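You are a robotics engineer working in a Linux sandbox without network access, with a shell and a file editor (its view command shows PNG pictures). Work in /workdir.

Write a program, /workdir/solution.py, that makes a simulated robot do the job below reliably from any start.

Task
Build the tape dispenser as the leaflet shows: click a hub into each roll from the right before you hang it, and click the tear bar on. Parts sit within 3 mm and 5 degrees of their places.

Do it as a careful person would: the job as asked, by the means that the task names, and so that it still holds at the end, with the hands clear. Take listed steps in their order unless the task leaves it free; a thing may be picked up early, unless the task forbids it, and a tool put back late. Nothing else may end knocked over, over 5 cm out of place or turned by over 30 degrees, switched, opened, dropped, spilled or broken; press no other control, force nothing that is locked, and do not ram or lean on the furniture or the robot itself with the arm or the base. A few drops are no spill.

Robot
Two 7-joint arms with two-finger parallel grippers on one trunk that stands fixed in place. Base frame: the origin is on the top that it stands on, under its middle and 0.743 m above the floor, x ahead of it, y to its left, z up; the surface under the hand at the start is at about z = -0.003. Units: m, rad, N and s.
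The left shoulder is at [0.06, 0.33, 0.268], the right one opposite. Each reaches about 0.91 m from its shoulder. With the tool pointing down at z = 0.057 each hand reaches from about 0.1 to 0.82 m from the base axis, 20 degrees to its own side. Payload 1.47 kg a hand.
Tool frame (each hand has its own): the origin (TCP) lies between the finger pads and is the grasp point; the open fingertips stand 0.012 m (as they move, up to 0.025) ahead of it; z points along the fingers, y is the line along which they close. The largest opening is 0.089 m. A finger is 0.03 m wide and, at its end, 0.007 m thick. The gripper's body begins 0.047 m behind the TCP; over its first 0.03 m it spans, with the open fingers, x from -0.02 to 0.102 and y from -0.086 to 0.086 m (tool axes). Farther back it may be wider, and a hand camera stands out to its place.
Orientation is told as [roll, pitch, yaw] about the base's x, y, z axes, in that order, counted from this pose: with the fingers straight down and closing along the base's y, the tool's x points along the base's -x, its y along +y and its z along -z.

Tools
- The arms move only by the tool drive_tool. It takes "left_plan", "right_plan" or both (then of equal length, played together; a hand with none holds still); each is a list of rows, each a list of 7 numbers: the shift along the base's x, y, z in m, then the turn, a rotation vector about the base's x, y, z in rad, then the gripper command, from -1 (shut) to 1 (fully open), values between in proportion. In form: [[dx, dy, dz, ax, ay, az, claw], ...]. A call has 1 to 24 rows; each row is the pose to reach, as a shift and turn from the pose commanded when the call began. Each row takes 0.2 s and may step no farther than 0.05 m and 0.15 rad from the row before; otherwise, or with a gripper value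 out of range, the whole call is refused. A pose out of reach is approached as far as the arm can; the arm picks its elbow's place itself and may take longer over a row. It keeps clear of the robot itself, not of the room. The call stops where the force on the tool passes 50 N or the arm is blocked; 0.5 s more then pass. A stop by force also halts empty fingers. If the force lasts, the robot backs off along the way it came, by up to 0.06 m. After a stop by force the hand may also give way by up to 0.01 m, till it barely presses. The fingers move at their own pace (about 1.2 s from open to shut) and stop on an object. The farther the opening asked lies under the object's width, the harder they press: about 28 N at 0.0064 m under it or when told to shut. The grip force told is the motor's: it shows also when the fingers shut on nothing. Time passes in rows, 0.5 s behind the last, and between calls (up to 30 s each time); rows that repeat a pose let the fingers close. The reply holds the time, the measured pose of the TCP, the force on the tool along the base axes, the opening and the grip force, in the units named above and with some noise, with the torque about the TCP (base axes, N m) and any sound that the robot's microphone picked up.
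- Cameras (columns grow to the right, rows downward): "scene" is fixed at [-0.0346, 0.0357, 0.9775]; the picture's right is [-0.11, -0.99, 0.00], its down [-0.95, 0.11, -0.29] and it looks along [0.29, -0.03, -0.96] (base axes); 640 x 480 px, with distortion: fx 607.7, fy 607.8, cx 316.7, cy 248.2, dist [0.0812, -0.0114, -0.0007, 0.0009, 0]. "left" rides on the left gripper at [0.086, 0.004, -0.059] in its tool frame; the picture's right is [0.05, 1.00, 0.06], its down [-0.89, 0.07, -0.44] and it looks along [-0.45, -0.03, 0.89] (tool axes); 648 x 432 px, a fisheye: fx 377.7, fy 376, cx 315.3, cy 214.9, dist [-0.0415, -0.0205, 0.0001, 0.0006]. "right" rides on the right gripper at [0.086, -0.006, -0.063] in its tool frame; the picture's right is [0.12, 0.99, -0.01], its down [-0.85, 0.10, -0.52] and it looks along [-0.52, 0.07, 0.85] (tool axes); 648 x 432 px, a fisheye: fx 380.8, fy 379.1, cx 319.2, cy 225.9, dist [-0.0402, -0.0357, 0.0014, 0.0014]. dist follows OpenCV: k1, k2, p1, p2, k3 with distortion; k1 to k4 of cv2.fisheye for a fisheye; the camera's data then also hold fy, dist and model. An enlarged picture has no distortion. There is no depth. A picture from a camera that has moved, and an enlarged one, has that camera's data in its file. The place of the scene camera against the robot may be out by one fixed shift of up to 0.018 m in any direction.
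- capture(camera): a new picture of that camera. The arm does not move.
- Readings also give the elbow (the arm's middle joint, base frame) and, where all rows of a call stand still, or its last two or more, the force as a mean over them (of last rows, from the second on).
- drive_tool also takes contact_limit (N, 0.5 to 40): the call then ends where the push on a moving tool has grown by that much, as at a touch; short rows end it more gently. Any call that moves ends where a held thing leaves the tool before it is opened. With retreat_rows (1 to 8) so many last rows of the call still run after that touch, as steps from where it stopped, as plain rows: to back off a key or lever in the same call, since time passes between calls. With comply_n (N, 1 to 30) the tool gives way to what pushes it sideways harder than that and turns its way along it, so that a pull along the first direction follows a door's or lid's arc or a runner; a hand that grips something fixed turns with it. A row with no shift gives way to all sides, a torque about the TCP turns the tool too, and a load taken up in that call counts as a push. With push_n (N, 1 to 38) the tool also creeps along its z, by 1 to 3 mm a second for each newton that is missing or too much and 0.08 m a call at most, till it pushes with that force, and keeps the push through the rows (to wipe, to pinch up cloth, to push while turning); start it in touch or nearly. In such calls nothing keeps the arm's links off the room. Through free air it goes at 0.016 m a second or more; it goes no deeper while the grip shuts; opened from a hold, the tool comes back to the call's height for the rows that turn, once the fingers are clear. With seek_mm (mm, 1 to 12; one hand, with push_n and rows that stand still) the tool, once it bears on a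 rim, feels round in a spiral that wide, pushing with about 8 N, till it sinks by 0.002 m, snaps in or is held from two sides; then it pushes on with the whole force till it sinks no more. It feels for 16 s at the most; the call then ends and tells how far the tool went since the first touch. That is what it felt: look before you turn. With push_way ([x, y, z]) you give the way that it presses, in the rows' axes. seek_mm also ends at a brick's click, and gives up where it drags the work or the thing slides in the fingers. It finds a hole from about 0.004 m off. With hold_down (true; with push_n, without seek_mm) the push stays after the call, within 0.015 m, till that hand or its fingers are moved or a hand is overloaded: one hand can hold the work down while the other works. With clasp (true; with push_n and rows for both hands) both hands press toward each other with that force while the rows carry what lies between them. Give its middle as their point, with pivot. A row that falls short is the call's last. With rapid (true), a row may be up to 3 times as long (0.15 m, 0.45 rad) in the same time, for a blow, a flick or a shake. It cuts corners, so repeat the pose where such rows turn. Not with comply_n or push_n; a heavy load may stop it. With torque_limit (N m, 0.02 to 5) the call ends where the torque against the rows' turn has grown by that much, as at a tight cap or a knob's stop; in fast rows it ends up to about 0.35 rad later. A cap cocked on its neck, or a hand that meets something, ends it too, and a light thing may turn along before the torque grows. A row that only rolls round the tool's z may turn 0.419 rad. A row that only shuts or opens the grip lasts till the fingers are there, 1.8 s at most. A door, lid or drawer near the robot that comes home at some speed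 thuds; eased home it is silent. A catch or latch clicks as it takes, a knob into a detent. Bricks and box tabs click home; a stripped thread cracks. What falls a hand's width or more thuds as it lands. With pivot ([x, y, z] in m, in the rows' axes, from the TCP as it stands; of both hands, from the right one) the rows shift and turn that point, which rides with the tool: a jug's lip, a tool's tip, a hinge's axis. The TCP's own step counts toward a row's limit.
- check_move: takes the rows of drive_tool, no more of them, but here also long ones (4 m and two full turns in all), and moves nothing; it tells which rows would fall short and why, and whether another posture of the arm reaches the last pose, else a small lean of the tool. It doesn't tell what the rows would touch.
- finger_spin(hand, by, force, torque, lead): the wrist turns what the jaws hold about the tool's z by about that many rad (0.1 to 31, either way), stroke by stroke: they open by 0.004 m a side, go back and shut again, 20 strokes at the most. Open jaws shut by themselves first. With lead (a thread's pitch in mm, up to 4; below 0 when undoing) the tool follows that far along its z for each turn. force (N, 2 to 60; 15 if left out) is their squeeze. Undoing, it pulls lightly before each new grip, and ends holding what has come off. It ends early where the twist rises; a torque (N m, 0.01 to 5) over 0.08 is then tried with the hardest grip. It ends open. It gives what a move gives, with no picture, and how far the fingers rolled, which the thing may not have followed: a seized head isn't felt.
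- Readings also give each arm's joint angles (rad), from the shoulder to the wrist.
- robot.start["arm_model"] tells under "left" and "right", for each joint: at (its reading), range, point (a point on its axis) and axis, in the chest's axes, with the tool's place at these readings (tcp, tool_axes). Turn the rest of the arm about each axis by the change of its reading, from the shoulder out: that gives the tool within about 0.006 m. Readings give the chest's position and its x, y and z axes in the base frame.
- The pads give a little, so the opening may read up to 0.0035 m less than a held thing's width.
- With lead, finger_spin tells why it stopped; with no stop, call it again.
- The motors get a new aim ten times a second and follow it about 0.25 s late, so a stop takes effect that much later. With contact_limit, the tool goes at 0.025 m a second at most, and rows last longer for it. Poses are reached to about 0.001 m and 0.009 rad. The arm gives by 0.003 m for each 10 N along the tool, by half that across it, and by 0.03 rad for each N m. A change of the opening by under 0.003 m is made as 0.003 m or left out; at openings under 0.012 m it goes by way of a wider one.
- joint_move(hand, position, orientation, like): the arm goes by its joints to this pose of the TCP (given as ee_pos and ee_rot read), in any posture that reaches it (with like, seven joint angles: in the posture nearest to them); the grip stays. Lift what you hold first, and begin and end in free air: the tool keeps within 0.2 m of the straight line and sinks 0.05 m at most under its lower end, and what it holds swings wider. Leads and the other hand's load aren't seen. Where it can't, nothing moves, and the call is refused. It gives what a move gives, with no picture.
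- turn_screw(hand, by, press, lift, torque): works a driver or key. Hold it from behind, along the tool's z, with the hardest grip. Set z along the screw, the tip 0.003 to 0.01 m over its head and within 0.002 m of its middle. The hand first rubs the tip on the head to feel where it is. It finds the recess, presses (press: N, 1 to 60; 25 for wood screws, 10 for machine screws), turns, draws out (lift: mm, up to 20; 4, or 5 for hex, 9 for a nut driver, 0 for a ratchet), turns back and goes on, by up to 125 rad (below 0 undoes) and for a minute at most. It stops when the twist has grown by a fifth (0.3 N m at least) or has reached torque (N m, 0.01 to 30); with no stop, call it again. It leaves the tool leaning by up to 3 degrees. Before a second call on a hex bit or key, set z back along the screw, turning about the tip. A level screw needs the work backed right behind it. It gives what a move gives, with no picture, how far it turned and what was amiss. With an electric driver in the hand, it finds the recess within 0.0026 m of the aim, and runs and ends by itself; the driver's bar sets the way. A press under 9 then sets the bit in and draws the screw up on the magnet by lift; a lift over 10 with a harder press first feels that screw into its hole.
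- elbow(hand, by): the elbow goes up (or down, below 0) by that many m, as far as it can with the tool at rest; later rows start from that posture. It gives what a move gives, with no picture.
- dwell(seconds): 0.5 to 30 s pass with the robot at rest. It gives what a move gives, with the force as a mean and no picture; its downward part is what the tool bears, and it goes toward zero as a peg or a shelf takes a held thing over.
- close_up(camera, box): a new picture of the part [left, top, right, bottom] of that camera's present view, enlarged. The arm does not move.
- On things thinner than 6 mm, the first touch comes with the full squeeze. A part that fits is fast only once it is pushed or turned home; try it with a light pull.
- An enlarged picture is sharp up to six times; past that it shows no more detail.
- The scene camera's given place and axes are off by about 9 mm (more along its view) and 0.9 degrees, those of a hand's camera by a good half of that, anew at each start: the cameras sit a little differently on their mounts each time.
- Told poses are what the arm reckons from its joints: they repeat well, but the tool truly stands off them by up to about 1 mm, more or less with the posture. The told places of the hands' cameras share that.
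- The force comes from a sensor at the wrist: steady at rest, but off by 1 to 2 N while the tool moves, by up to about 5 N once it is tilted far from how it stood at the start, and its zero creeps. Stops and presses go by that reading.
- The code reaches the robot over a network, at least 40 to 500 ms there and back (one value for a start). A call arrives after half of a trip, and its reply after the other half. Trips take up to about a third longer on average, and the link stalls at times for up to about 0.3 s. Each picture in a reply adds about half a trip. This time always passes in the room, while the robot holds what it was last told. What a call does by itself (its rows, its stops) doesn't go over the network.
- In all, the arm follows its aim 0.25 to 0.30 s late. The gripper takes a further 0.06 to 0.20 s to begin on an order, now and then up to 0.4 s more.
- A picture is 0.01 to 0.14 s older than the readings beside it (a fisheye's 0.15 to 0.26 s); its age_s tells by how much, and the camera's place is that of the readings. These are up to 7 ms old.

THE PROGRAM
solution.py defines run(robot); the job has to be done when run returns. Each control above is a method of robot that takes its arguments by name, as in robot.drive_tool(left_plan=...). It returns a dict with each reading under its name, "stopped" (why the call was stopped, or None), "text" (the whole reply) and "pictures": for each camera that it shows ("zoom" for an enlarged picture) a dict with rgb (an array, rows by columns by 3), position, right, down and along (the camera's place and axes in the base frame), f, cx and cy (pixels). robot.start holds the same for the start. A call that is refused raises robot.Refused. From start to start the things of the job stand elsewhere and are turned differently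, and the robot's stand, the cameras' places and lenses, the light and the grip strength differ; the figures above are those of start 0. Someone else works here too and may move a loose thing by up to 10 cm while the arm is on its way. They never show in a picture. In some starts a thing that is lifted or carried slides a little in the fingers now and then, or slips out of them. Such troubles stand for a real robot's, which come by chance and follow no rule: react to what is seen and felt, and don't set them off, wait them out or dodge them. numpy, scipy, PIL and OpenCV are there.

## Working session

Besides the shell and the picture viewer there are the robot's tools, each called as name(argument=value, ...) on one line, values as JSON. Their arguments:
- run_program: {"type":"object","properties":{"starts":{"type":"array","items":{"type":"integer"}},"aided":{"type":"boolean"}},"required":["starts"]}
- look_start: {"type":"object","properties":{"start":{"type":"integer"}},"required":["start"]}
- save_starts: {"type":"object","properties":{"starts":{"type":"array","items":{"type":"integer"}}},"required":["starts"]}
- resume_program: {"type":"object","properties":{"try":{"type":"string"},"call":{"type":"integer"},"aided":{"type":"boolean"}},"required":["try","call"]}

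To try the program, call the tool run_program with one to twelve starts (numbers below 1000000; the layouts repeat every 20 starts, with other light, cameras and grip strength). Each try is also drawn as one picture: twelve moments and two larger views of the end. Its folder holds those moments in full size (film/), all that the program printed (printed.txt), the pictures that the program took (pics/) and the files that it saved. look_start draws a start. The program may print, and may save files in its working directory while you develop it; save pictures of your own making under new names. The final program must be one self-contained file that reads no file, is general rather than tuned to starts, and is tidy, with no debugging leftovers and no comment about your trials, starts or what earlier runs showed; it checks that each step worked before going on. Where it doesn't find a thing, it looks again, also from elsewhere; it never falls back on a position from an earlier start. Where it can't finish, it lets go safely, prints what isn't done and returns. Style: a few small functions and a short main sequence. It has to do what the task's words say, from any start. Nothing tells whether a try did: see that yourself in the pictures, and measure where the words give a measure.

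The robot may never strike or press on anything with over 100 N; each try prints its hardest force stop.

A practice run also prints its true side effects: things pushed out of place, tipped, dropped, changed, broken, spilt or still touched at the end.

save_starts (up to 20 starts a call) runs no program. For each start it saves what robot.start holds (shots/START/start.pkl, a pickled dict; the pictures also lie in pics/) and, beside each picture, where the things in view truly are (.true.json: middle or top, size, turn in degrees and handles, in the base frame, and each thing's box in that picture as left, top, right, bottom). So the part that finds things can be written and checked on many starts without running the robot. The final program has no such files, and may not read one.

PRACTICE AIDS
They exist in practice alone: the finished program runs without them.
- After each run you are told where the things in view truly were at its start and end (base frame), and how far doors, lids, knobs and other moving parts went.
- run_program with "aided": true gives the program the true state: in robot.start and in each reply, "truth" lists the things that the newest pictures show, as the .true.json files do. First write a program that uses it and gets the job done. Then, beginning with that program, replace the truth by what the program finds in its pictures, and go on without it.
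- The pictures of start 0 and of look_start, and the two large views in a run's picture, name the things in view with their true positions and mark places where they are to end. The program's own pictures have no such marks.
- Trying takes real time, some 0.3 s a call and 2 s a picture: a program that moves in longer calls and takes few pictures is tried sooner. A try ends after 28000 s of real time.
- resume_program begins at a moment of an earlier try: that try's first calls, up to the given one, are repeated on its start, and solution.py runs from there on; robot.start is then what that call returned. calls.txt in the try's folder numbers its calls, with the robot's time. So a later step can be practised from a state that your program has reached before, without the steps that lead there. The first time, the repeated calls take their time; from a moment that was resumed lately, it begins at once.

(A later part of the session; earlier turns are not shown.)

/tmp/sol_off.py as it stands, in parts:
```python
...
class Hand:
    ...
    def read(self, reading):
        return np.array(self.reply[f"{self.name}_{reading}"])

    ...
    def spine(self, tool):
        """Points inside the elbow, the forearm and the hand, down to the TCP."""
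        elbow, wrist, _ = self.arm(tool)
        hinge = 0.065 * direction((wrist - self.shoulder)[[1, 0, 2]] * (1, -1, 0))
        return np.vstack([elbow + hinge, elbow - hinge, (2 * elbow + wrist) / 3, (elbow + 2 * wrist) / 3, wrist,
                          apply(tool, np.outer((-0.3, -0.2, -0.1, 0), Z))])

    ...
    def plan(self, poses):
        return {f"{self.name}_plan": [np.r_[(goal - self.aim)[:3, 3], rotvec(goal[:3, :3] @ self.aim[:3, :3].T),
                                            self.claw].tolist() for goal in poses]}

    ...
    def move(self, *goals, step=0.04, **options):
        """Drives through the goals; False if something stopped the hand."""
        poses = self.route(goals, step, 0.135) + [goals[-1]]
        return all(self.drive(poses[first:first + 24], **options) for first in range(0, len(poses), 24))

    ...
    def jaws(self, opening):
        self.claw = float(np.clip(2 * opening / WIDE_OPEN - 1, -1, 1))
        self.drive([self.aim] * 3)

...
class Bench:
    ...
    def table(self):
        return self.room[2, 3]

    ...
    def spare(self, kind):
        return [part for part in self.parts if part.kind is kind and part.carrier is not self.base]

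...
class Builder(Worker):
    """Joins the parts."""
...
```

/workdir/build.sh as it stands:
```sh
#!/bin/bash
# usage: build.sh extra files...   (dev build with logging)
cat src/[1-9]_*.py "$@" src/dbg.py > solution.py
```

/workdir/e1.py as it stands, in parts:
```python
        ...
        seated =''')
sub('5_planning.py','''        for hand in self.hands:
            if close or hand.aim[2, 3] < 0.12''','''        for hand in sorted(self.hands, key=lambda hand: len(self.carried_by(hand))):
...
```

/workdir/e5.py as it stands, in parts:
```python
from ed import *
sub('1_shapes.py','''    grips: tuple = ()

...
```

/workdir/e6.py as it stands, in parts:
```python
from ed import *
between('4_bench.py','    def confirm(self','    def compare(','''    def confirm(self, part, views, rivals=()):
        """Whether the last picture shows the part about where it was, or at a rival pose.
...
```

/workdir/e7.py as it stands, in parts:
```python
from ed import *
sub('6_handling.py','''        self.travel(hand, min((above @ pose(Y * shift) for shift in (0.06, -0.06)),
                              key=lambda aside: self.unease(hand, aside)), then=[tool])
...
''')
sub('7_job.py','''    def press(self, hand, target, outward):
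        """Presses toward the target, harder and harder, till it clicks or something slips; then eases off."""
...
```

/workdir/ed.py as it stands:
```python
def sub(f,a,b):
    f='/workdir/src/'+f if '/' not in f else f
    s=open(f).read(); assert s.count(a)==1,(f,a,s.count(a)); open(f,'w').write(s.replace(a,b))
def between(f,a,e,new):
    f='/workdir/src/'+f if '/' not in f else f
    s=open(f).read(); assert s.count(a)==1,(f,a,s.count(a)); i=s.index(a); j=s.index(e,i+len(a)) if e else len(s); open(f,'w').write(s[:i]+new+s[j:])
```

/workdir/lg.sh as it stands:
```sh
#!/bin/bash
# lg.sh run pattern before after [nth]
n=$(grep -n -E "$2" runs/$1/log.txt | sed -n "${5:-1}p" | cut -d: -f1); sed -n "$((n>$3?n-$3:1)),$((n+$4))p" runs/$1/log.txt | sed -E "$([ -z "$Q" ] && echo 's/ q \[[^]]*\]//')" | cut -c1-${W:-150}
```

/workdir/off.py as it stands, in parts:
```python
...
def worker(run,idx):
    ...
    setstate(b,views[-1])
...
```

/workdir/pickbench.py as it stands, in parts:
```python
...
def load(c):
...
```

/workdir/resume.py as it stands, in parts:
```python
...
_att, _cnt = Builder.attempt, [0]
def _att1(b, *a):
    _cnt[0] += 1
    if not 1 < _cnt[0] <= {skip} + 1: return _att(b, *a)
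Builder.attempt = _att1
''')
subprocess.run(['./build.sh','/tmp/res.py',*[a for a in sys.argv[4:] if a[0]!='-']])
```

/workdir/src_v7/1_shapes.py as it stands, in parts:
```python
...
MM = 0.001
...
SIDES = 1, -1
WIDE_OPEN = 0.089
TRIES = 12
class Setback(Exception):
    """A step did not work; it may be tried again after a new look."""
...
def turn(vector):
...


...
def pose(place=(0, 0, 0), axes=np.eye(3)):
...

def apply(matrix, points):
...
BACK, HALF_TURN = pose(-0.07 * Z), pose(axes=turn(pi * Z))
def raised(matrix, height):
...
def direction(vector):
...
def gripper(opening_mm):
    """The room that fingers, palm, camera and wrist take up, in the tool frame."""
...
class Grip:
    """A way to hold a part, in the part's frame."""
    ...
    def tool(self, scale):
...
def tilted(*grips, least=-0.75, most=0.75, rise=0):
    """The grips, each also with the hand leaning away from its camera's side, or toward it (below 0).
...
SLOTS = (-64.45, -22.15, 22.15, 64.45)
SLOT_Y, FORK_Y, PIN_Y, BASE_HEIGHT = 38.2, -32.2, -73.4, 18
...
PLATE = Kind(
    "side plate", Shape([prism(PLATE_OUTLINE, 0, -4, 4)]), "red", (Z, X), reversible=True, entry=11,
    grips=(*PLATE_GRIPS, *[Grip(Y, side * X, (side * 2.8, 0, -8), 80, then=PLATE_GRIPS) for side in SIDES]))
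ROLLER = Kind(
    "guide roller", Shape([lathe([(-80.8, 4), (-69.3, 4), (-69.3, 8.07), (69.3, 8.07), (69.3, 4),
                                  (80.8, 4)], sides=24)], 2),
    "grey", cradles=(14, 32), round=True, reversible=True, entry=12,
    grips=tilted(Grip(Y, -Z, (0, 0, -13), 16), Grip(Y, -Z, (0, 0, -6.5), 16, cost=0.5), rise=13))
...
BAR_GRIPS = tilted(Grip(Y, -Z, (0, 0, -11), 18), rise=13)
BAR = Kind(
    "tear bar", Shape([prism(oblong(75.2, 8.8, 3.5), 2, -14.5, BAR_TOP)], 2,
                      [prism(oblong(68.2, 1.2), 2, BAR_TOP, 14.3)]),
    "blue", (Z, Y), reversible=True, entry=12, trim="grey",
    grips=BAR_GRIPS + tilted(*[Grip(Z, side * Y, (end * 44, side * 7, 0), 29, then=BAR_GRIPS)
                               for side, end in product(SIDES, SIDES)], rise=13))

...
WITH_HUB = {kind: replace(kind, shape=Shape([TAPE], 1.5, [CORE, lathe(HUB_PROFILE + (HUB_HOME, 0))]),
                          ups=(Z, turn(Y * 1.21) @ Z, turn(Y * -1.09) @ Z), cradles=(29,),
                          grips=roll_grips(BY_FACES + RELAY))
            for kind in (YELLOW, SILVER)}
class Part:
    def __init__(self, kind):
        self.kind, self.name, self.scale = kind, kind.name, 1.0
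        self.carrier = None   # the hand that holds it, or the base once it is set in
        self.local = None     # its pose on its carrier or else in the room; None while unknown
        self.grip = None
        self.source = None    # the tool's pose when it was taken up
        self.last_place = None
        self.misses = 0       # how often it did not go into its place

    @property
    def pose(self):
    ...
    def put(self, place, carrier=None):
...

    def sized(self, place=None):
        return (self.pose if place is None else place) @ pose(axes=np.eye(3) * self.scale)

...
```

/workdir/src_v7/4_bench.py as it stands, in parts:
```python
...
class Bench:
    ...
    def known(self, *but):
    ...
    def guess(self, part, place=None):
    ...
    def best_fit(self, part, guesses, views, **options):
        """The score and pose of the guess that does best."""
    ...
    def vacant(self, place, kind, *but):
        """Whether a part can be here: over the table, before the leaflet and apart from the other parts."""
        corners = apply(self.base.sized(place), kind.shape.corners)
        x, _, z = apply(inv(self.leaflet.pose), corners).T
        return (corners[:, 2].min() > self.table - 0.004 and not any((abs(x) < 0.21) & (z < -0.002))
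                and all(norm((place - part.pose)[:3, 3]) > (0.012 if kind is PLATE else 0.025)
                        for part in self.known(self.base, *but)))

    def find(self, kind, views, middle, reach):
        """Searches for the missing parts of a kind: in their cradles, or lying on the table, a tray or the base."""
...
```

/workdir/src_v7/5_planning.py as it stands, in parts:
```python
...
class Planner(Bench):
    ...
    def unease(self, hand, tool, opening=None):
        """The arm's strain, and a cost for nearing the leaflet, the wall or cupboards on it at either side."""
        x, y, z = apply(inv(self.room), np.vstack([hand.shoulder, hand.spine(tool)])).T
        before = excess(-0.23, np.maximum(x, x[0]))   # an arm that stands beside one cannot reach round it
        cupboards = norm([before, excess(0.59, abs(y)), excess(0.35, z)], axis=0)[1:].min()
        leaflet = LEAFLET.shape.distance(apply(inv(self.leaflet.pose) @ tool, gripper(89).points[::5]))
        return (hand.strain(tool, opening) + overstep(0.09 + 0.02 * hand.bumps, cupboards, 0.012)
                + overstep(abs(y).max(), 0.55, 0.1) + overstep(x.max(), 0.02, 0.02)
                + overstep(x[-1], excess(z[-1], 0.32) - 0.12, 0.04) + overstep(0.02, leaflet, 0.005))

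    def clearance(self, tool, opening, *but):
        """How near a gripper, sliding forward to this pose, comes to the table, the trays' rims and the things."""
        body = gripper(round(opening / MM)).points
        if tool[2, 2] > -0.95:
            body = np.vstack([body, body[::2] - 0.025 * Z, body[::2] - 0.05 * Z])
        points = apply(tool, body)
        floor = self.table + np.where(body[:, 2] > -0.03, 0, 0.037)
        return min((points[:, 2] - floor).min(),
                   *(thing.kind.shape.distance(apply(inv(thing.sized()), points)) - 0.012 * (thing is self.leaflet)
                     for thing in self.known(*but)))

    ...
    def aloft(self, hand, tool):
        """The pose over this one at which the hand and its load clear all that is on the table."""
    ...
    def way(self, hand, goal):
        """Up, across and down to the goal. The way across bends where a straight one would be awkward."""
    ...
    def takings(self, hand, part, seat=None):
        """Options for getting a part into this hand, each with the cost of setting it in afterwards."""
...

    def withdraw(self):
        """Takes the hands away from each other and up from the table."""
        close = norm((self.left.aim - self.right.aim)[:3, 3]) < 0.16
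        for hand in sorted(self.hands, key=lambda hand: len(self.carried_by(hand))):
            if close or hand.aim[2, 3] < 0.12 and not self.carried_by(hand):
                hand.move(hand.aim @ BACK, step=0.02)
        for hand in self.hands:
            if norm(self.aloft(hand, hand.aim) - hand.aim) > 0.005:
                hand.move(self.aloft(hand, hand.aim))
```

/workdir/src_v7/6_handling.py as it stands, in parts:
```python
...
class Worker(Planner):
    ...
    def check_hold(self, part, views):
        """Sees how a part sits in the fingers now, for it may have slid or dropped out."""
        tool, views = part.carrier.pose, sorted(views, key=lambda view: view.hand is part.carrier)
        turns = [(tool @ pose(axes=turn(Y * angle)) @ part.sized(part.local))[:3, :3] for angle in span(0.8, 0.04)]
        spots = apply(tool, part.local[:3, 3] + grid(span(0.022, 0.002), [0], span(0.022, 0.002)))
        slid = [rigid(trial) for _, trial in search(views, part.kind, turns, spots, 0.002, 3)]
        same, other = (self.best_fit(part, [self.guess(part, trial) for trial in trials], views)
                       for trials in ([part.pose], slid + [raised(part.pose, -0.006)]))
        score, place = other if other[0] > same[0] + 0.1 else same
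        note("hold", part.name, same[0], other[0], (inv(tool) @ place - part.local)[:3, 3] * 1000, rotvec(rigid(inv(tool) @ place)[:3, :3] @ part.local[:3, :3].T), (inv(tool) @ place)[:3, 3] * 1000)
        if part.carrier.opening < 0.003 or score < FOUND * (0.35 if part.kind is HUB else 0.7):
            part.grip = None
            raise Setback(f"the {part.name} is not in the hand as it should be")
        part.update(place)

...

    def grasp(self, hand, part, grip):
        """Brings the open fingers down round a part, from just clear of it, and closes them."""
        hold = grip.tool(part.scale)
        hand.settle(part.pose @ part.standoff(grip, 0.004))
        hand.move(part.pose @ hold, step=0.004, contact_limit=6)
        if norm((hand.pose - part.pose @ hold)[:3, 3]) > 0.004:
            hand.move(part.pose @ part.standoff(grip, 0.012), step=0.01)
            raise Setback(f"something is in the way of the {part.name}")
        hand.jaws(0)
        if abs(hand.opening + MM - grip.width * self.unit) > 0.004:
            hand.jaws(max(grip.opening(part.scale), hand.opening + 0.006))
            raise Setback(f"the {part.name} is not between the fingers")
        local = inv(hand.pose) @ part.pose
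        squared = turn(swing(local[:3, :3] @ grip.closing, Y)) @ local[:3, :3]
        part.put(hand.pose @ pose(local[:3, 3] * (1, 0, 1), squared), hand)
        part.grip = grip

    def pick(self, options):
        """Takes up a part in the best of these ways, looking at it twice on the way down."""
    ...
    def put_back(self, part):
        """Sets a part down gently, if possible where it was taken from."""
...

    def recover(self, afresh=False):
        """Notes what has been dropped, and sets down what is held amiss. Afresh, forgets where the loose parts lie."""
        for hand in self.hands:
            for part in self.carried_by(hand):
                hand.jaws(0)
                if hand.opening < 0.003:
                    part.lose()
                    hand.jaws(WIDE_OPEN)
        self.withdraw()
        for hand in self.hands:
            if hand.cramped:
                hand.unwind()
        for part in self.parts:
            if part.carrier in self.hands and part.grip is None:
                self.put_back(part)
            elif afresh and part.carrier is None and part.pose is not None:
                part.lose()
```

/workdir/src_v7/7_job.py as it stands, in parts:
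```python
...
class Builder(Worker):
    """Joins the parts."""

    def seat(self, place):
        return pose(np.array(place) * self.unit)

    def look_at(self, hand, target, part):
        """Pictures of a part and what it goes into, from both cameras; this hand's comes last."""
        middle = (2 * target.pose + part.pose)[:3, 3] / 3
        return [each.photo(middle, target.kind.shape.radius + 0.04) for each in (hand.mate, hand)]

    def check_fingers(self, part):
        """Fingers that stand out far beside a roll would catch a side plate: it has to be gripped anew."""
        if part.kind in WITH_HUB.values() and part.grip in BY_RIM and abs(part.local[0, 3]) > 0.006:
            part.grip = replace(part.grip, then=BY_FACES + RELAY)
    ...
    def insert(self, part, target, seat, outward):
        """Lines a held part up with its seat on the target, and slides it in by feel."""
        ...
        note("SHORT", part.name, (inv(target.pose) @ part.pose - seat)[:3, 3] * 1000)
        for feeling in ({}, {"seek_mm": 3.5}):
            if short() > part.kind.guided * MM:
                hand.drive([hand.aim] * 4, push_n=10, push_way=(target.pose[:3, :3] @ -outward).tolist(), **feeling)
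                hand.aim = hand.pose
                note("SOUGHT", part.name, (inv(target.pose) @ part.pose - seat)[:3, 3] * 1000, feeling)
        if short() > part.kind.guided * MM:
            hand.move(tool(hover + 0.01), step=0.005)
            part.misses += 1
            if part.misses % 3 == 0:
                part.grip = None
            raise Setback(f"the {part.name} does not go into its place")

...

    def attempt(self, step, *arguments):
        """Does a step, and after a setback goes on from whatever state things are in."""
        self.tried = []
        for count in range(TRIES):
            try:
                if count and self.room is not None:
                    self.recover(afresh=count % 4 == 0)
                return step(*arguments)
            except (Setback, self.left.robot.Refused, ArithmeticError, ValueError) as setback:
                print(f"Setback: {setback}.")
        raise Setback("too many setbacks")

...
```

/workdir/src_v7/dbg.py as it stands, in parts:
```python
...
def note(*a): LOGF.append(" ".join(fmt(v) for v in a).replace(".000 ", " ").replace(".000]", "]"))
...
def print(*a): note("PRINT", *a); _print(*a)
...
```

View /workdir/v/a.png

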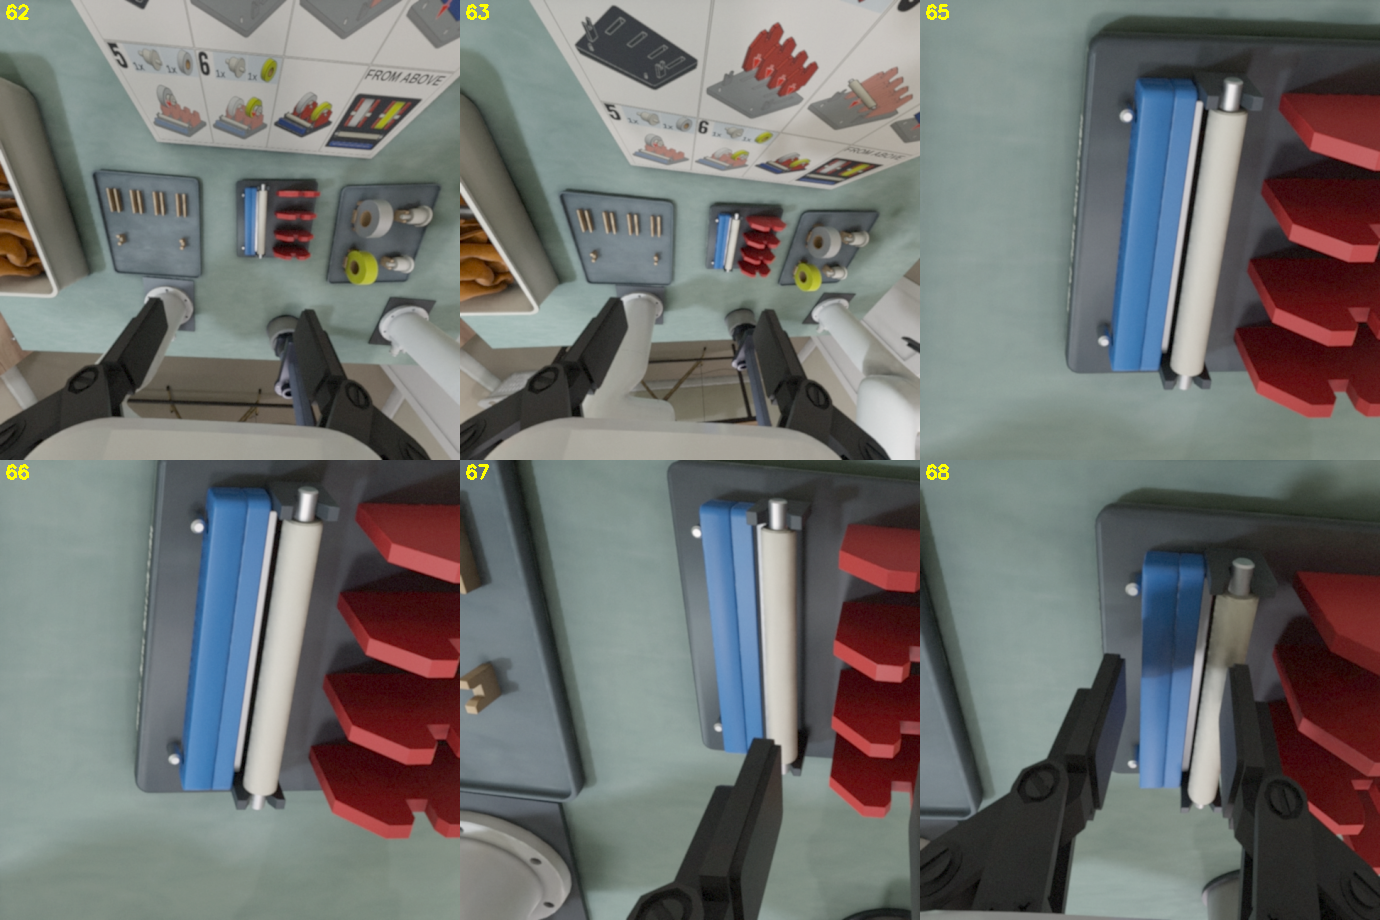

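```bash
cd /workdir; python3 - <<'E'
from ed import *
sub('4_bench.py','''> (0.012 if kind is PLATE else 0.025)''','''> (0.025 if kind.round and part.kind.round else 0.012)''')
sub('1_shapes.py','''        self.misses = 0       # how often it did not go into its place
''','''        self.misses = 0       # how often it could not be gripped or set in
''')
sub('1_shapes.py','''    def sized(self, place=None):''','''    def miss(self):
        """Counts a failure. After every third one, the part is to be set down and gripped anew."""
        self.misses += 1
        if self.misses % 3 == 0:
            self.grip = None

    def distance(self, points):
        return self.kind.shape.distance(apply(inv(self.sized()), points))

    def sized(self, place=None):''')
sub('1_shapes.py','''tilted(*[Grip(Z, side * Y, (end * 44, side * 7, 0), 29, then=BAR_GRIPS)
                               for side, end in product(SIDES, SIDES)], rise=13))''','''tilted(*[Grip(Z, side * Y, (x, side * 7, 0), 29, cost=(44 - abs(x)) / 16, then=BAR_GRIPS)
                               for side, x in product(SIDES, (44, -44, 37, -37))], rise=13))''')
sub('5_planning.py','''                   *(thing.kind.shape.distance(apply(inv(thing.sized()), points)) - 0.012 * (thing is self.leaflet)
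                     for thing in self.known(*but)))''','''                   *(thing.distance(points) - 0.012 * (thing is self.leaflet) for thing in self.known(*but)))''')
sub('5_planning.py','''LEAFLET.shape.distance(apply(inv(self.leaflet.pose) @ tool, gripper(89).points[::5]))''','''self.leaflet.distance(apply(tool, gripper(89).points[::5]))''')
sub('6_handling.py','''        same, other = (self.best_fit(part, [self.guess(part, trial) for trial in trials], views)
                       for trials in ([part.pose], slid + [raised(part.pose, -0.006)]))''','''        cocked = [pose(part.pose[:3, 3], turn(0.35 * side * tool[:3, 0]) @ part.pose[:3, :3]) for side in SIDES]
        same, other = (self.best_fit(part, [self.guess(part, trial) for trial in trials], views)
                       for trials in ([part.pose], [*slid, *cocked, raised(part.pose, -0.006)]))''')
sub('6_handling.py','''            raise Setback(f"something is in the way of the {part.name}")''','''            part.miss()
            self.dig_out(part, apply(part.pose @ hold, gripper(round(hand.opening / MM)).points))
            raise Setback(f"something is in the way of the {part.name}")''')
sub('6_handling.py','''            raise Setback(f"the {part.name} is not between the fingers")''','''            part.miss()
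            raise Setback(f"the {part.name} is not between the fingers")''')
sub('7_job.py','''            part.misses += 1
            if part.misses % 3 == 0:
                part.grip = None
''','''            part.miss()
''')
E
python3 - <<'E'
from off import *
b,v=worker('041_start206',[62,63,64,65,66])
bar=[p for p in b.parts if p.kind is BAR][0]; bar.put(None)
it=iter(v[2:]); Hand.portrait=lambda *a: next(it)
b.find(BAR,v[:2],np.array([.3,.13,0]),(.22,.22))
E
./lg.sh 041_start209 "  #18[0-9] " 0 8 | cut -c1-260; W=600 Q=1 ./lg.sh 041_start209 "  #185 " 0 0
```

```text
fits tear bar [0.610 0.790 0.474 0.568 0.510 0.408 0.501 0.479]
confirm tear bar [0.915 0.457 0.938] [247.000 249.000 253.000] [0.742 0.093 1.781 58.520 -6.639 -5.735]
confirm tear bar [0.708 0.486 0.597] [248.000 256.000 255.000] [-0.606 -0.470 -1.513 -12.323 -1.771 0.755]
confirm tear bar [0.915 0.457 0.938] [247.000 249.000 253.000] [-0.354 -1.655 -0.859 -6.570 17.576 7.065]
confirm tear bar [0.343 0.481 0.516] [332.000 333.000 333.000] [9.533 3.398 19.061 118.113 -119.433 54.728]
confirm tear bar [0.918 0.465 0.932] [249.000 251.000 253.000] [-0.016 8.759 -1.304 -5.487 -0.052 133.308]
confirm tear bar [0.471 0.573 0.470] [180.000 247.000 247.000] [-1.842 -1.792 -1.558 9.697 -37.761 1.928]
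found tear bar [0.310 0.132 0.023] [-0.018 1.000 0.006]
  #180 r 419.1 [167.4 142.1 87.7] [0.175 0.07 -2.58] F [0.2, -0.1, 0.2] w 25.2  right hand out of reach, approached as far as the arm can: row 3 (row 
  #181 r 421.5 [167.3 142.2 87.5] [0.175 0.07 -2.58] F [0.3, 0.0, 0.1] w 88.3 
  view 56 left
  view 57 right
confirm base [0.698 0.866] [875 1017] [0.058 -0.145 -0.213 -0.059 0.362 0.333]
compare [[0.546 0.707] [303 310] [-0 0.1 0.1 -0.1 0.7 -1.2]]
compare [[0.548 0.72] [302 310] [0 0.2 0 -0.4 -0.1 -0.2]] [[0.534 0.792] [136 183] [-0.1 0.1 0.5 0.2 -1.5 2.7]]
INSPECT guide roller 0.701 0.702 [0.157 0.158 0.456] 0.187
STEP tear bar
  #185 r 428.2 [167.3 142.2 87.5] [0.175 0.07 -2.58] F [0.3, -0.2, 0.2] w 88.3 q [0.9, 0.3, 0.5, 2.1, -0.4, 0.9, 1.2]  right hand out of reach, approached as far as the arm can: row 1 (row 1: the arm would meet the other arm; short by 0.032 m and 0.0 rad)
```

```bash
cd /workdir; W=330 ./lg.sh 041_start209 "  #180 " 26 0 | grep -E "#|chose" ; W=300 ./lg.sh 041_start209 "  #185 " 2 14 | grep -E "#|chose|PRINT"; grep -c "other arm" runs/0[34]*/log.txt | grep -v ":0"; ls runs/041_start209/; python3 -c "
import pickle; s=pickle.load(open('shots/9/start.pkl','rb')); print(s['arm_model']['left']['point'][:2], s['chest position'])"
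```

```text
  #168 l 393.7 [190.3 516.3 215.8] [0.798 -0.122 -2.89] F [0.1, -0.9, -0.9] w 86.4 
  #169 l 396.5 [190.2 569.5 215.6] [0.878 0.524 2.92] F [0.4, -0.8, -1.3] w 86.4 
  #170 r 399.8 [171.7 134.4 159.3] [0.185 0.255 -2.54] F [0.1, 0.1, -0.4] w 15.1 
  #173 r 404 [173.4 137.6 159.6] [0.174 0.075 -2.58] F [0.1, -0.3, -0.2] w 15.1 
  #174 r 408.5 [173.3 137.1 76.9] [0.175 0.077 -2.58] F [0.4, 0.1, -0.1] w 15.1 {'contact_limit': 8}
  #177 r 412.4 [174.1 137.9 67] [0.176 0.073 -2.58] F [0.0, -0.2, -0.2] w 15.1 
  #178 r 415.4 [173.3 138.2 51.4] [0.176 0.075 -2.58] F [-0.2, -1.2, 5.1] w 15.1 {'contact_limit': 8}
  #179 r 417.6 [173.2 138.2 51.4] [0.176 0.075 -2.58] F [0.1, 0.0, 0.3] w 25.2 
  #180 r 419.1 [167.4 142.1 87.7] [0.175 0.07 -2.58] F [0.2, -0.1, 0.2] w 25.2  right hand out of reach, approached as far as the arm can: row 3 (row 3: the arm would meet the other arm; short by 0.013 m and 0.0 rad)
  #184 l 426.5 [190.2 569.4 215.6] [0.878 0.522 2.92] F [0.2, -0.9, -1.2] w 27.1 
chose 3.08 right [0.34 -0.08 0.215] [0.362 0.275 -0] 2.33
  #185 r 428.2 [167.3 142.2 87.5] [0.175 0.07 -2.58] F [0.3, -0.2, 0.2] w 88.3  right hand out of reach, approached as far as the arm can: row 1 (row 1: the arm would meet the other arm; short by 0.032 m and 0.0 rad)
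PRINT Setback: the right hand did not arrive: out of reach.
  #186 r 429.2 [167.3 142.2 87.5] [0.175 0.07 -2.58] F [0.3, -0.2, 0.2] w 88.3  right hand out of reach, approached as far as the arm can: row 1 (row 1: the arm would meet the other arm; short by 0.017 m and 0.0 rad)
  #187 r 430.1 [167.3 142.2 87.5] [0.175 0.07 -2.58] F [0.3, -0.3, 0.1] w 88.3  right hand out of reach, approached as far as the arm can: row 1 (row 1: the arm would meet the other arm; short by 0.032 m and 0.0 rad)
chose 1.81 left [0.328 0.304 0.029] [0.39 -0.295 0] -2.33
  #188 l 431.7 [190.2 569.4 215.6] [0.878 0.522 2.92] F [0.3, -0.8, -1.1] w 27.1 
chose 3.21 right [0.34 -0.08 0.215] [0.351 0.322 -0] 1.7
  #189 r 433.5 [167.3 142.2 87.5] [0.175 0.07 -2.58] F [0.4, -0.2, 0.0] w 88.3  right hand out of reach, approached as far as the arm can: row 1 (row 1: the arm would meet the other arm; short by 0.032 m and 0.0 rad)
PRINT Setback: the right hand did not arrive: out of reach.
  #190 r 434.5 [167.3 142.2 87.5] [0.175 0.07 -2.58] F [0.4, -0.2, 0.0] w 88.3  right hand out of reach, approached as far as the arm can: row 1 (row 1: the arm would meet the other arm; short by 0.017 m and 0.0 rad)
  #191 r 435.5 [167.3 142.2 87.5] [0.175 0.07 -2.58] F [0.4, -0.3, 0.3] w 88.3  right hand out of reach, approached as far as the arm can: row 1 (row 1: the arm would meet the other arm; short by 0.032 m and 0.0 rad)
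chose 1.85 left [0.344 0.322 0.029] [-0.348 0.381 0] 0.842
  #192 l 437.1 [190.2 569.4 215.6] [0.878 0.522 2.92] F [0.3, -1.0, -1.3] w 27.1 
chose 2.79 right [0.19 0.06 0.215] [0.166 -0.038 0] -2.4
  #193 r 438.8 [167.3 142.2 87.5] [0.175 0.07 -2.58] F [0.3, -0.3, 0.2] w 88.3  right hand out of reach, approached as far as the arm can: row 1 (row 1: the arm would meet the other arm; short by 0.032 m and 0.0 rad)
runs/031_start69/log.txt:4
runs/034_start109/log.txt:10
runs/035_start129/log.txt:4
runs/041_start209/log.txt:94
calls.txt
film
film.png
log.txt
pics
printed.txt
solution.py
views.pkl
[[0.06, 0.33, 0.0], [0.06, 0.33, 0.0]] [-0.0001, -0.0001, 0.2679]
```

```bash
cd /workdir; Q=1 W=200 ./lg.sh 041_start209 "  #184 " 0 0; ls runs/041_start209/film; cat > /tmp/probe.py <<'E'

def run(robot):
    b = Builder(robot); h = b.right
    print(h.read("elbow"), b.left.read("elbow"), h.spine(h.pose).round(3), b.left.spine(b.left.pose).round(3))
    for d in [(0,0,.02),(.01,-.01,.02),(.01,-.01,.0),(0,-.015,.02),(.015,0,.02),(.003,-.003,.02), (0,0,-.01)]:
        print(d, robot.check_move(**h.plan([pose(d) @ h.aim]))["text"][:200])
    print("left", robot.check_move(**b.left.plan([pose((.04,0,0)) @ b.left.aim, pose((.08,-.02,0)) @ b.left.aim]))["text"][:200])
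    b.left.move(pose((.12,-.04,0.05)) @ b.left.aim)
    for d in [(0,0,.02),(0,0,.08)]:
        print(d, robot.check_move(**h.plan([pose(d) @ h.aim]))["text"][:200])
E
python3 resume.py 041_start209 184 5 /tmp/probe.py
```

```text
  #184 l 426.5 [190.2 569.4 215.6] [0.878 0.522 2.92] F [0.2, -0.9, -1.2] w 27.1 q [-0.5, 0.2, -0.9, 2.1, 0.4, 1.9, -2.0] 
00_0s.png
01_18s.png
02_61s.png
03_96s.png
04_139s.png
05_171s.png
06_212s.png
07_252s.png
08_314s.png
09_377s.png
10_464s.png
11_542s.png
```

resume_program(try="041_start209", call=184)

```text
start 209: the program ran to its end; ended at 432 s after 13 calls; force stops 0; side effects: the hand isn't clear of td cheek3; picture: runs/042_start209/film.png
truly, at the start (base frame, m): tape dispenser base middle [0.193, 0.109, 0.015], turned -149.0 degrees; side plate middle [0.493, 0.305, 0.034], turned 60.0 degrees; side plate middle [0.469, 0.241, 0.034], turned 61.0 degrees; side plate middle [0.444, 0.221, 0.034], turned 60.0 degrees; side plate middle [0.42, 0.179, 0.034], turned 60.0 degrees; guide roller middle [0.381, 0.286, 0.013], turned 150.0 degrees; silver reflective tape roll middle [0.227, -0.133, 0.036], turned -31.0 degrees; yellow reflective tape roll middle [0.13, -0.074, 0.036], turned -31.0 degrees; tear bar middle [0.339, 0.314, 0.011], turned -133.0 degrees; tape hub middle [0.175, -0.22, 0.023], turned -31.0 degrees; tape hub middle [0.079, -0.16, 0.023], turned -31.0 degrees; tape dispenser leaflet middle [0.532, -0.022, 0.124], turned -121.0 degrees; dispenser parts tray middle [0.402, 0.274, 0.004], turned -120.0 degrees; small orange t-shirt middle [0.545, 0.588, 0.027], its own corners (two of the hem, then the upper outer ends) [[0.466, 0.616, -0.002], [0.534, 0.598, -0.003],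 [0.532, 0.475, -0.004], [0.532, 0.68, -0.004]], the middle of its top edge [0.598, 0.526, 0.0], 20% lying open; ironing tub middle [0.612, 0.535, 0.028], turned -120.0 degrees; small orange t-shirt middle [0.687, 0.49, 0.026], its own corners (two of the hem, then the upper outer ends) [[0.657, 0.497, -0.003], [0.676, 0.476, -0.004], [0.701, 0.384, -0.004], [0.726, 0.583, -0.003]], the middle of its top edge [0.739, 0.493, -0.003], 21% lying open
truly, at the end (base frame, m): tape dispenser base middle [0.193, 0.109, 0.015], turned -149.0 degrees; side plate middle [0.231, 0.089, 0.035], turned 32.0 degrees; side plate middle [0.159, 0.046, 0.035], turned -149.0 degrees; side plate middle [0.266, 0.11, 0.035], turned -149.0 degrees; side plate middle [0.195, 0.067, 0.035], turned 31.0 degrees; guide roller middle [0.177, 0.136, 0.03], turned 121.0 degrees; silver reflective tape roll middle [0.227, -0.133, 0.036], turned -31.0 degrees; yellow reflective tape roll middle [0.13, -0.074, 0.036], turned -31.0 degrees; tear bar middle [0.339, 0.314, 0.011], turned -133.0 degrees; tape hub middle [0.175, -0.22, 0.023], turned -31.0 degrees; tape hub middle [0.079, -0.16, 0.023], turned -31.0 degrees; dispenser parts tray middle [0.402, 0.274, 0.004], turned -120.0 degrees; reflective tape tray middle [0.151, -0.15, 0.009], turned -121.0 degrees; small orange t-shirt middle [0.545, 0.588, 0.027], its own corners (two of the hem, then the upper outer ends) [[0.466, 0.616, -0.002], [0.534, 0.598, -0.003], [0.532, 0.475, -0.004], [0.532, 0.68, -0.004]], the middle of its top edge [0.598, 0.526, 0.0], 20% lying open; tape dispenser leaflet middle [0.532, -0.022, 0.124], turned -121.0 degrees; ironing tub middle [0.612, 0.535, 0.028], turned -120.0 degrees
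[ 0.1269 -0.2011  0.528 ] [0.111 0.407 0.551] [[ 0.145 -0.205  0.533]
 [ 0.017 -0.185  0.533]
 [ 0.096 -0.099  0.468]
 [ 0.11  -0.002  0.403]
 [ 0.125  0.094  0.338]
 [ 0.122  0.175  0.382]
 [ 0.137  0.164  0.284]
 [ 0.152  0.153  0.186]
 [ 0.167  0.142  0.088]] [[0.139 0.401 0.554]
 [0.012 0.425 0.554]
 [0.095 0.518 0.506]
 [0.115 0.624 0.459]
 [0.134 0.729 0.411]
 [0.147 0.816 0.382]
 [0.162 0.734 0.326]
 [0.176 0.652 0.271]
 [0.19  0.57  0.216]]
(0, 0, 0.02) right hand would fall short: row 1 (row 1: the arm would meet the other arm; short by 0.02 m and 0.0 rad; no clear posture reaches the last pose from here; it does with the tool turned by [0.227, 0.14
(0.01, -0.01, 0.02) every row is in reach
(0.01, -0.01, 0.0) every row is in reach
(0, -0.015, 0.02) every row is in reach
(0.015, 0, 0.02) every row is in reach
(0.003, -0.003, 0.02) every row is in reach
(0, 0, -0.01) every row is in reach
left every row is in reach
(0, 0, 0.02) right hand would fall short: row 1 (row 1: the arm would meet the other arm; short by 0.016 m and 0.0 rad; no clear posture reaches the last pose from here; it does with the tool turned by [0.227, 0.1
(0, 0, 0.08) right hand would fall short: row 1 (row 1: the arm would meet the other arm; short by 0.076 m and 0.0 rad; no clear posture reaches the last pose from here; it does with the tool turned by [0.227, 0.1
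real 519 cpu 1
```

```bash
cd /workdir; python3 - <<'E'
from ed import *
sub('5_planning.py','''    def withdraw(self):''','''    def rise(self, hand):
        """Lifts a hand clear of the table; on a slant, if the other arm is in its way."""
        away = direction((hand.aim[:3, 3] - hand.mate.shoulder) * (1, 1, 0))
        for slant, options in ((0, {}), (0.3, {"contact_limit": 8}), (0.7, {"contact_limit": 8})):
            height = (self.aloft(hand, hand.aim) - hand.aim)[2, 3]
            if height > 0.005:
                hand.move(pose(height * (Z + slant * away)) @ hand.aim, **options)

    def withdraw(self):''')
sub('5_planning.py','''            if norm(self.aloft(hand, hand.aim) - hand.aim) > 0.005:
                hand.move(self.aloft(hand, hand.aim))
''','''            self.rise(hand)
''')
sub('7_job.py','''        hand.move(hand.aim @ BACK, step=0.02)
        hand.jaws(WIDE_OPEN)''','''        if not hand.move(hand.aim @ BACK, step=0.02):
            self.rise(hand)
        hand.jaws(WIDE_OPEN)''')
sub('1_shapes.py','''        self.last_place = None
''','''        self.last_place = None
        self.blocker = None   # the part that keeps the fingers off it
''')
sub('6_handling.py','''            self.dig_out(part, apply(part.pose @ hold, gripper(round(hand.opening / MM)).points))
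''','''            if part.carrier is None and part.misses in range(2, TRIES, 3):
                part.blocker = self.obstacle(apply(part.pose @ hold, gripper(round(hand.opening / MM)).points), part)
''')
sub('6_handling.py','''    def grasp(self, hand, part, grip):''','''    def obstacle(self, points, *but):
        """A part that touches these points and can be taken away: it is not clicked on and bears no roll."""
        movable = [part for part in self.known(self.base, self.leaflet, *but) if part.carrier is None
                   or part.carrier is self.base and (part.kind.round or self.spare(BAR))]
        return min((part for part in movable if part.distance(points) < 2 * MM),
                   key=lambda part: part.distance(points), default=None)

    def grasp(self, hand, part, grip):''')
sub('6_handling.py','''    def recover(self, afresh=False):''','''    def lay_aside(self, part):
        """Takes a part to a free place on the table."""
        if part.pose is not None:
            if part.carrier not in self.hands:
                part.put(part.pose)
                self.pick([option for hand in self.hands for option in self.takings(hand, part)])
            part.source = None
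            self.put_back(part)

    def recover(self, afresh=False):''')
sub('7_job.py','''    """Joins the parts."""
''','''    """Joins the parts."""

    def __init__(self, robot):
        super().__init__(robot)
        self.todo = [("the survey and all after it",)]   # steps: a name, a method and its arguments
''')
sub('7_job.py','''    def attempt(self, step, *arguments):''','''    def dig_out(self, part):
        """Adds steps that free a jammed part. What has to come off the base for that goes back on first."""
        other, part.blocker = part.blocker, None
        if other.carrier is self.base:
            self.todo[:0] = [(f"freeing the {part.name}", self.lay_aside, part),
                             (other.name, self.fill, other.kind, other.local[:3, 3] / self.unit)]
        self.todo.insert(0, (f"moving the {other.name} aside", self.lay_aside, other))

    def advance(self):
        """Does the next step."""
        for part in self.parts:
            if part.blocker:
                self.dig_out(part)
        _, step, *arguments = self.todo[0]
        note("STEP", self.todo[0][0])
        step(*arguments)
        self.todo.pop(0)

    def attempt(self, step, *arguments):''')
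between('7_job.py','def run(robot):',None,'''def leaflet_steps(builder, rolls):
    """The leaflet's steps, for rolls of these kinds from left to right."""
    for number, x in enumerate(SLOTS, 1):
        yield f"side plate {number}", builder.fill, PLATE, (x, SLOT_Y, 27.5)
    yield ROLLER.name, builder.fill, ROLLER, (0, FORK_Y, 22.2)
    yield BAR.name, builder.fill, BAR, (0, PIN_Y, 14.5)
    for roll, x in zip(rolls, (-45.8, 40.8)):
        yield f"hub of the {roll.name}", builder.click_hub_into, roll, (x, SLOT_Y, 51)
        yield roll.name, builder.fill, WITH_HUB[roll], (x, SLOT_Y, 51)


def run(robot):
    builder = Builder(robot)
    try:
        rolls = builder.attempt(builder.survey)
        builder.todo = list(leaflet_steps(builder, rolls))
        while builder.todo:
            builder.attempt(builder.advance)
        print("The tape dispenser is built.")
    except Setback:
        print("Not done:", ", ".join(step[0] for step in builder.todo))
    if builder.room is not None:
        with suppress(Setback):
            builder.attempt(builder.finish)
''')
sub('/workdir/resume.py','''    if not 1 < _cnt[0] <= {skip} + 1: return _att(b, *a)
''','''    if not 1 < _cnt[0] <= {skip} + 1: return _att(b, *a)
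    b.todo.pop(0)
''')
E
python3 dry.py "[0]" "[2,7,9,12,19,0]" | cut -c1-200; cp -r src src_v8; ./build.sh
```

```text
2/0 rows 1663 26s Lrol80 Rhub43 Lrol80 Rhub43 
7/0 rows 1637 25s Lrol80 Rhub43 Lrol80 Rhub43 
9/0 rows 2095 49s Lrol25 Rrol80 Lhub43 Lrol25 Rrol80 Lhub43  yellow roll=5.7  yellow roll=6.4
12/0 rows 1874 27s Lrol80 Rhub43 Lrol80 Rhub43 
19/0 rows 1861 27s Lrol80 Rhub43 Lrol80 Rhub43 
0/0 rows 1610 21s Lrol80 Rhub43 Lrol80 Rhub43 
```

```bash
cd /workdir; W=110 ./lg.sh 041_start206 "PRINT" 2 8
```

```text
KEYS {'stopped in row 20 (left hand)': 'the held thing left the tool; the commanded pose is now the measured o
  #203 l 402.5 [292.4 148.4 72] [0.052 0.745 -3.02] F [0.0, -0.2, 0.2] w 0 {'contact_limit': 8} stopped in row
PRINT Setback: the left hand did not arrive: stopped in row 20 (left hand): the held thing left the tool; the 
  #204 l 403.7 [292.3 148.5 72.1] [0.052 0.745 -3.02] F [0.1, -0.4, 0.4] w 0 
  #205 l 406.3 [292.3 148.5 72.1] [0.052 0.745 -3.02] F [-0.1, -0.2, 0.2] w 88.8 
  #206 l 407.9 [244.7 145.8 123] [0.052 0.745 -3.02] F [0.0, -0.1, 0.1] w 88.8 
  #207 l 408.9 [244.9 146.2 155.7] [0.052 0.745 -3.02] F [0.0, -0.5, 0.1] w 88.8 
chose 2.06 left [0.29 0.15 0.299] [0.002 -0.155 0] 3.14
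  #208 l 411.6 [290.1 149.9 298.8] [-0.003 0.152 3.14] F [0.0, -0.4, 0.1] w 88.8 
  #209 elbow left [-0.021 0.476 0.514]
  view 62 left
```

```bash
cd /workdir; python3 resume.py 041_start206 207 5 --next; python3 -m py_compile solution.py && echo ok; ls runs | tail -3
```

```text
ok
041_start213
041_start214
042_start209
```

resume_program(try="041_start206", call=207)

```text
start 206: the program ran to its end; ended at 2131 s after 925 calls; force stops 4, the hardest at 64 N; side effects: none; picture: runs/043_start206/film.png
truly, at the start (base frame, m): tape dispenser base middle [0.313, 0.081, 0.019], turned -175.0 degrees; side plate middle [0.327, 0.424, 0.037], turned -88.0 degrees; side plate middle [0.328, 0.377, 0.037], turned 91.0 degrees; side plate middle [0.324, 0.35, 0.037], turned 96.0 degrees; side plate middle [0.331, 0.265, 0.037], turned 93.0 degrees; guide roller middle [0.243, 0.353, 0.017], turned 1.0 degrees; silver reflective tape roll middle [0.343, -0.107, 0.039], turned 7.0 degrees; yellow reflective tape roll middle [0.235, -0.12, 0.039], turned 7.0 degrees; tear bar middle [0.192, 0.347, 0.015], turned 103.0 degrees; tape hub middle [0.356, -0.204, 0.027], turned -173.0 degrees; tape hub middle [0.248, -0.218, 0.027], turned -173.0 degrees; tape dispenser leaflet middle [0.546, 0.12, 0.129], turned -88.0 degrees; dispenser parts tray middle [0.267, 0.353, 0.008], turned -89.0 degrees; reflective tape tray middle [0.296, -0.165, 0.013], turned -83.0 degrees
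truly, at the end (base frame, m): tape dispenser base middle [0.309, 0.077, 0.019], turned -174.0 degrees; side plate middle [0.373, 0.049, 0.038], turned -174.0 degrees; side plate middle [0.293, 0.041, 0.04], turned 6.0 degrees; side plate middle [0.254, 0.035, 0.038], turned -173.0 degrees; side plate middle [0.334, 0.045, 0.038], turned 7.0 degrees; guide roller middle [0.306, 0.106, 0.034], turned -84.0 degrees; silver reflective tape roll middle [0.343, -0.107, 0.039], turned 7.0 degrees; yellow reflective tape roll middle [0.237, -0.12, 0.039], turned -174.0 degrees; tear bar middle [0.291, 0.127, 0.028], turned 4.0 degrees; tape hub middle [0.356, -0.205, 0.027], turned -173.0 degrees; tape hub middle [0.248, -0.218, 0.027], turned -173.0 degrees; reflective tape tray middle [0.296, -0.165, 0.013], turned -83.0 degrees; dispenser parts tray middle [0.267, 0.353, 0.008], turned -89.0 degrees; tape dispenser leaflet middle [0.546, 0.12, 0.129], turned -88.0 degrees; small orange t-shirt middle [0.4, 0.658, 0.032], its own corners (two of the hem, then the upper outer ends) [[0.37, 0.647, 0.002], [0.397, 0.64, 0.002], [0.467, 0.575, 0.002], [0.382, 0.757, 0.002]], the middle of its top edge [0.441, 0.688, 0.003], 20% lying open; ironing tub middle [0.311, 0.656, 0.038], turned -88.0 degrees
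Setback: something is in the way of the tear bar.
Setback: something is in the way of the tear bar.
Setback: the left hand did not arrive: stopped in row 4 (left hand): the held thing left the tool; the commanded pose is now the measured one.
Setback: the guide roller does not go into its place.
Setback: the guide roller does not go into its place.
Setback: the guide roller does not go into its place.
Setback: the guide roller does not go into its place.
Setback: the guide roller does not go into its place.
Setback: the guide roller does not go into its place.
Setback: the guide roller does not go into its place.
Setback: something is in the way of the tear bar.
Setback: something is in the way of the tear bar.
Setback: something is in the way of the tear bar.
Setback: something is in the way of the guide roller.
Setback: the left hand did not arrive: stopped in row 14 (left hand): the force on the tool passed its limit at 50 N (the readings are from after the stop); the commanded pose is now the measured one.
Setback: the left hand did not arrive: stopped in row 6 (left hand): the force on the tool passed its limit at 50 N (the readings are from after the stop); the commanded pose is now the measured one.
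Setback: the side plate is not where it was.
Setback: the side plate is not where it was.
Setback: no side plate is to be found.
Setback: the side plate is not where it was.
Setback: the right hand did not arrive: stopped in row 2 (right hand): the force on the tool passed its limit at 64 N (the readings are from after the stop); the commanded pose is now the measured one.
Setback: the side plate does not go into its place.
Setback: the side plate does not go into its place.
Setback: the side plate does not go into its place.
Setback: the right hand did not arrive: out of reach.
Setback: the side plate does not sit in its place.
Setback: the side plate is not where it was.
Setback: the side plate does not sit in its place.
Not done: side plate, moving the guide roller aside, freeing the tear bar, guide roller, tear bar, hub of the silver roll, silver roll, hub of the yellow roll, yellow roll
real 2857 cpu 414
```

```bash
cd /workdir; grep -n -E "STEP|PRINT|found|SHORT|SOUGHT|INSPECT" runs/043_start206/log.txt | head -75 | cut -c1-110
```

```text
1:STEP tear bar
19:found tear bar [0.31 0.131 0.024] [0.008 1 0.015]
43:PRINT Setback: something is in the way of the tear bar.
46:STEP tear bar
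66:PRINT Setback: something is in the way of the tear bar.
69:STEP moving the guide roller aside
98:STEP freeing the tear bar
116:PRINT Setback: the left hand did not arrive: stopped in row 4 (left hand): the held thing left the tool; t
119:STEP freeing the tear bar
120:STEP guide roller
139:found guide roller [0.332 0.302 0.02] [0.002 0.029 1]
148:found tear bar [0.297 0.123 0.03] [0.027 0.86 0.51]
192:SHORT guide roller [-1.32 0.642 13.8]
194:SOUGHT guide roller [-1.78 1.06 12.4] {}
197:SOUGHT guide roller [-1.83 0.551 13.1] {'seek_mm': 3.5}
199:PRINT Setback: the guide roller does not go into its place.
202:STEP guide roller
245:SHORT guide roller [0.008 0.554 14.5]
247:SOUGHT guide roller [-0.292 1.1 13] {}
249:SOUGHT guide roller [2.85 -3.39 13.2] {'seek_mm': 3.5}
251:PRINT Setback: the guide roller does not go into its place.
254:STEP guide roller
281:SHORT guide roller [-0.508 0.048 11.5]
283:SOUGHT guide roller [-0.866 1.54 10.3] {}
285:SOUGHT guide roller [2.06 1.34 10.5] {'seek_mm': 3.5}
287:PRINT Setback: the guide roller does not go into its place.
297:STEP guide roller
313:found guide roller [0.329 0.299 0.019] [-0.002 -0.04 0.999]
353:SHORT guide roller [-0.282 0.856 12.3]
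355:SOUGHT guide roller [-0.342 1.09 11.2] {}
358:SOUGHT guide roller [-0.213 -2.54 11.5] {'seek_mm': 3.5}
360:PRINT Setback: the guide roller does not go into its place.
363:STEP guide roller
393:SHORT guide roller [-0.016 0.215 10.7]
395:SOUGHT guide roller [-0.333 1.02 10.6] {}
397:SOUGHT guide roller [1.9 -2.19 10.1] {'seek_mm': 3.5}
399:PRINT Setback: the guide roller does not go into its place.
402:STEP guide roller
430:SHORT guide roller [0.066 0.372 10.3]
432:SOUGHT guide roller [-0.042 1.04 10.2] {}
434:SOUGHT guide roller [-0.916 -5.95 11.1] {'seek_mm': 3.5}
436:PRINT Setback: the guide roller does not go into its place.
445:STEP guide roller
461:found guide roller [0.334 0.303 0.021] [0.01 -0.017 1]
470:found tear bar [0.296 0.129 0.027] [-0.036 0.998 0.06]
569:SHORT guide roller [0.158 0.637 8.88]
571:SOUGHT guide roller [-0.11 1.14 8.27] {}
573:SOUGHT guide roller [3.05 0.301 6.78] {'seek_mm': 3.5}
575:PRINT Setback: the guide roller does not go into its place.
578:STEP guide roller
603:SHORT guide roller [-0.544 0.399 8.97]
605:SOUGHT guide roller [-0.897 0.858 8.69] {}
607:SOUGHT guide roller [-0.491 0.795 4.25] {'seek_mm': 3.5}
616:INSPECT guide roller 0.749 0.788 [0.081 -0.811 -0.153] 0.585
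617:STEP tear bar
649:PRINT Setback: something is in the way of the tear bar.
652:STEP tear bar
670:PRINT Setback: something is in the way of the tear bar.
673:STEP tear bar
690:PRINT Setback: something is in the way of the tear bar.
693:STEP moving the guide roller aside
720:PRINT Setback: something is in the way of the guide roller.
723:STEP moving the side plate aside
744:PRINT Setback: the left hand did not arrive: stopped in row 14 (left hand): the force on the tool passed i
747:STEP moving the side plate aside
749:PRINT Setback: the left hand did not arrive: stopped in row 6 (left hand): the force on the tool passed it
752:STEP moving the side plate aside
757:STEP freeing the guide roller
758:STEP side plate
815:found yellow roll [0.237 -0.12 0.044] [-0.016 0.015 1]
824:found silver roll [0.343 -0.108 0.042] [-0.011 0.015 1]
833:found hub [0.356 -0.204 0.028] [-0.002 0.004 1]
842:found hub [0.248 -0.217 0.029] [0.001 -0.017 1]
858:found tear bar [0.295 0.137 0.043] [0.018 0.942 0.335]
1114:found side plate [0.198 -0.149 0.026] [0.973 -0.105 -0.204]
```

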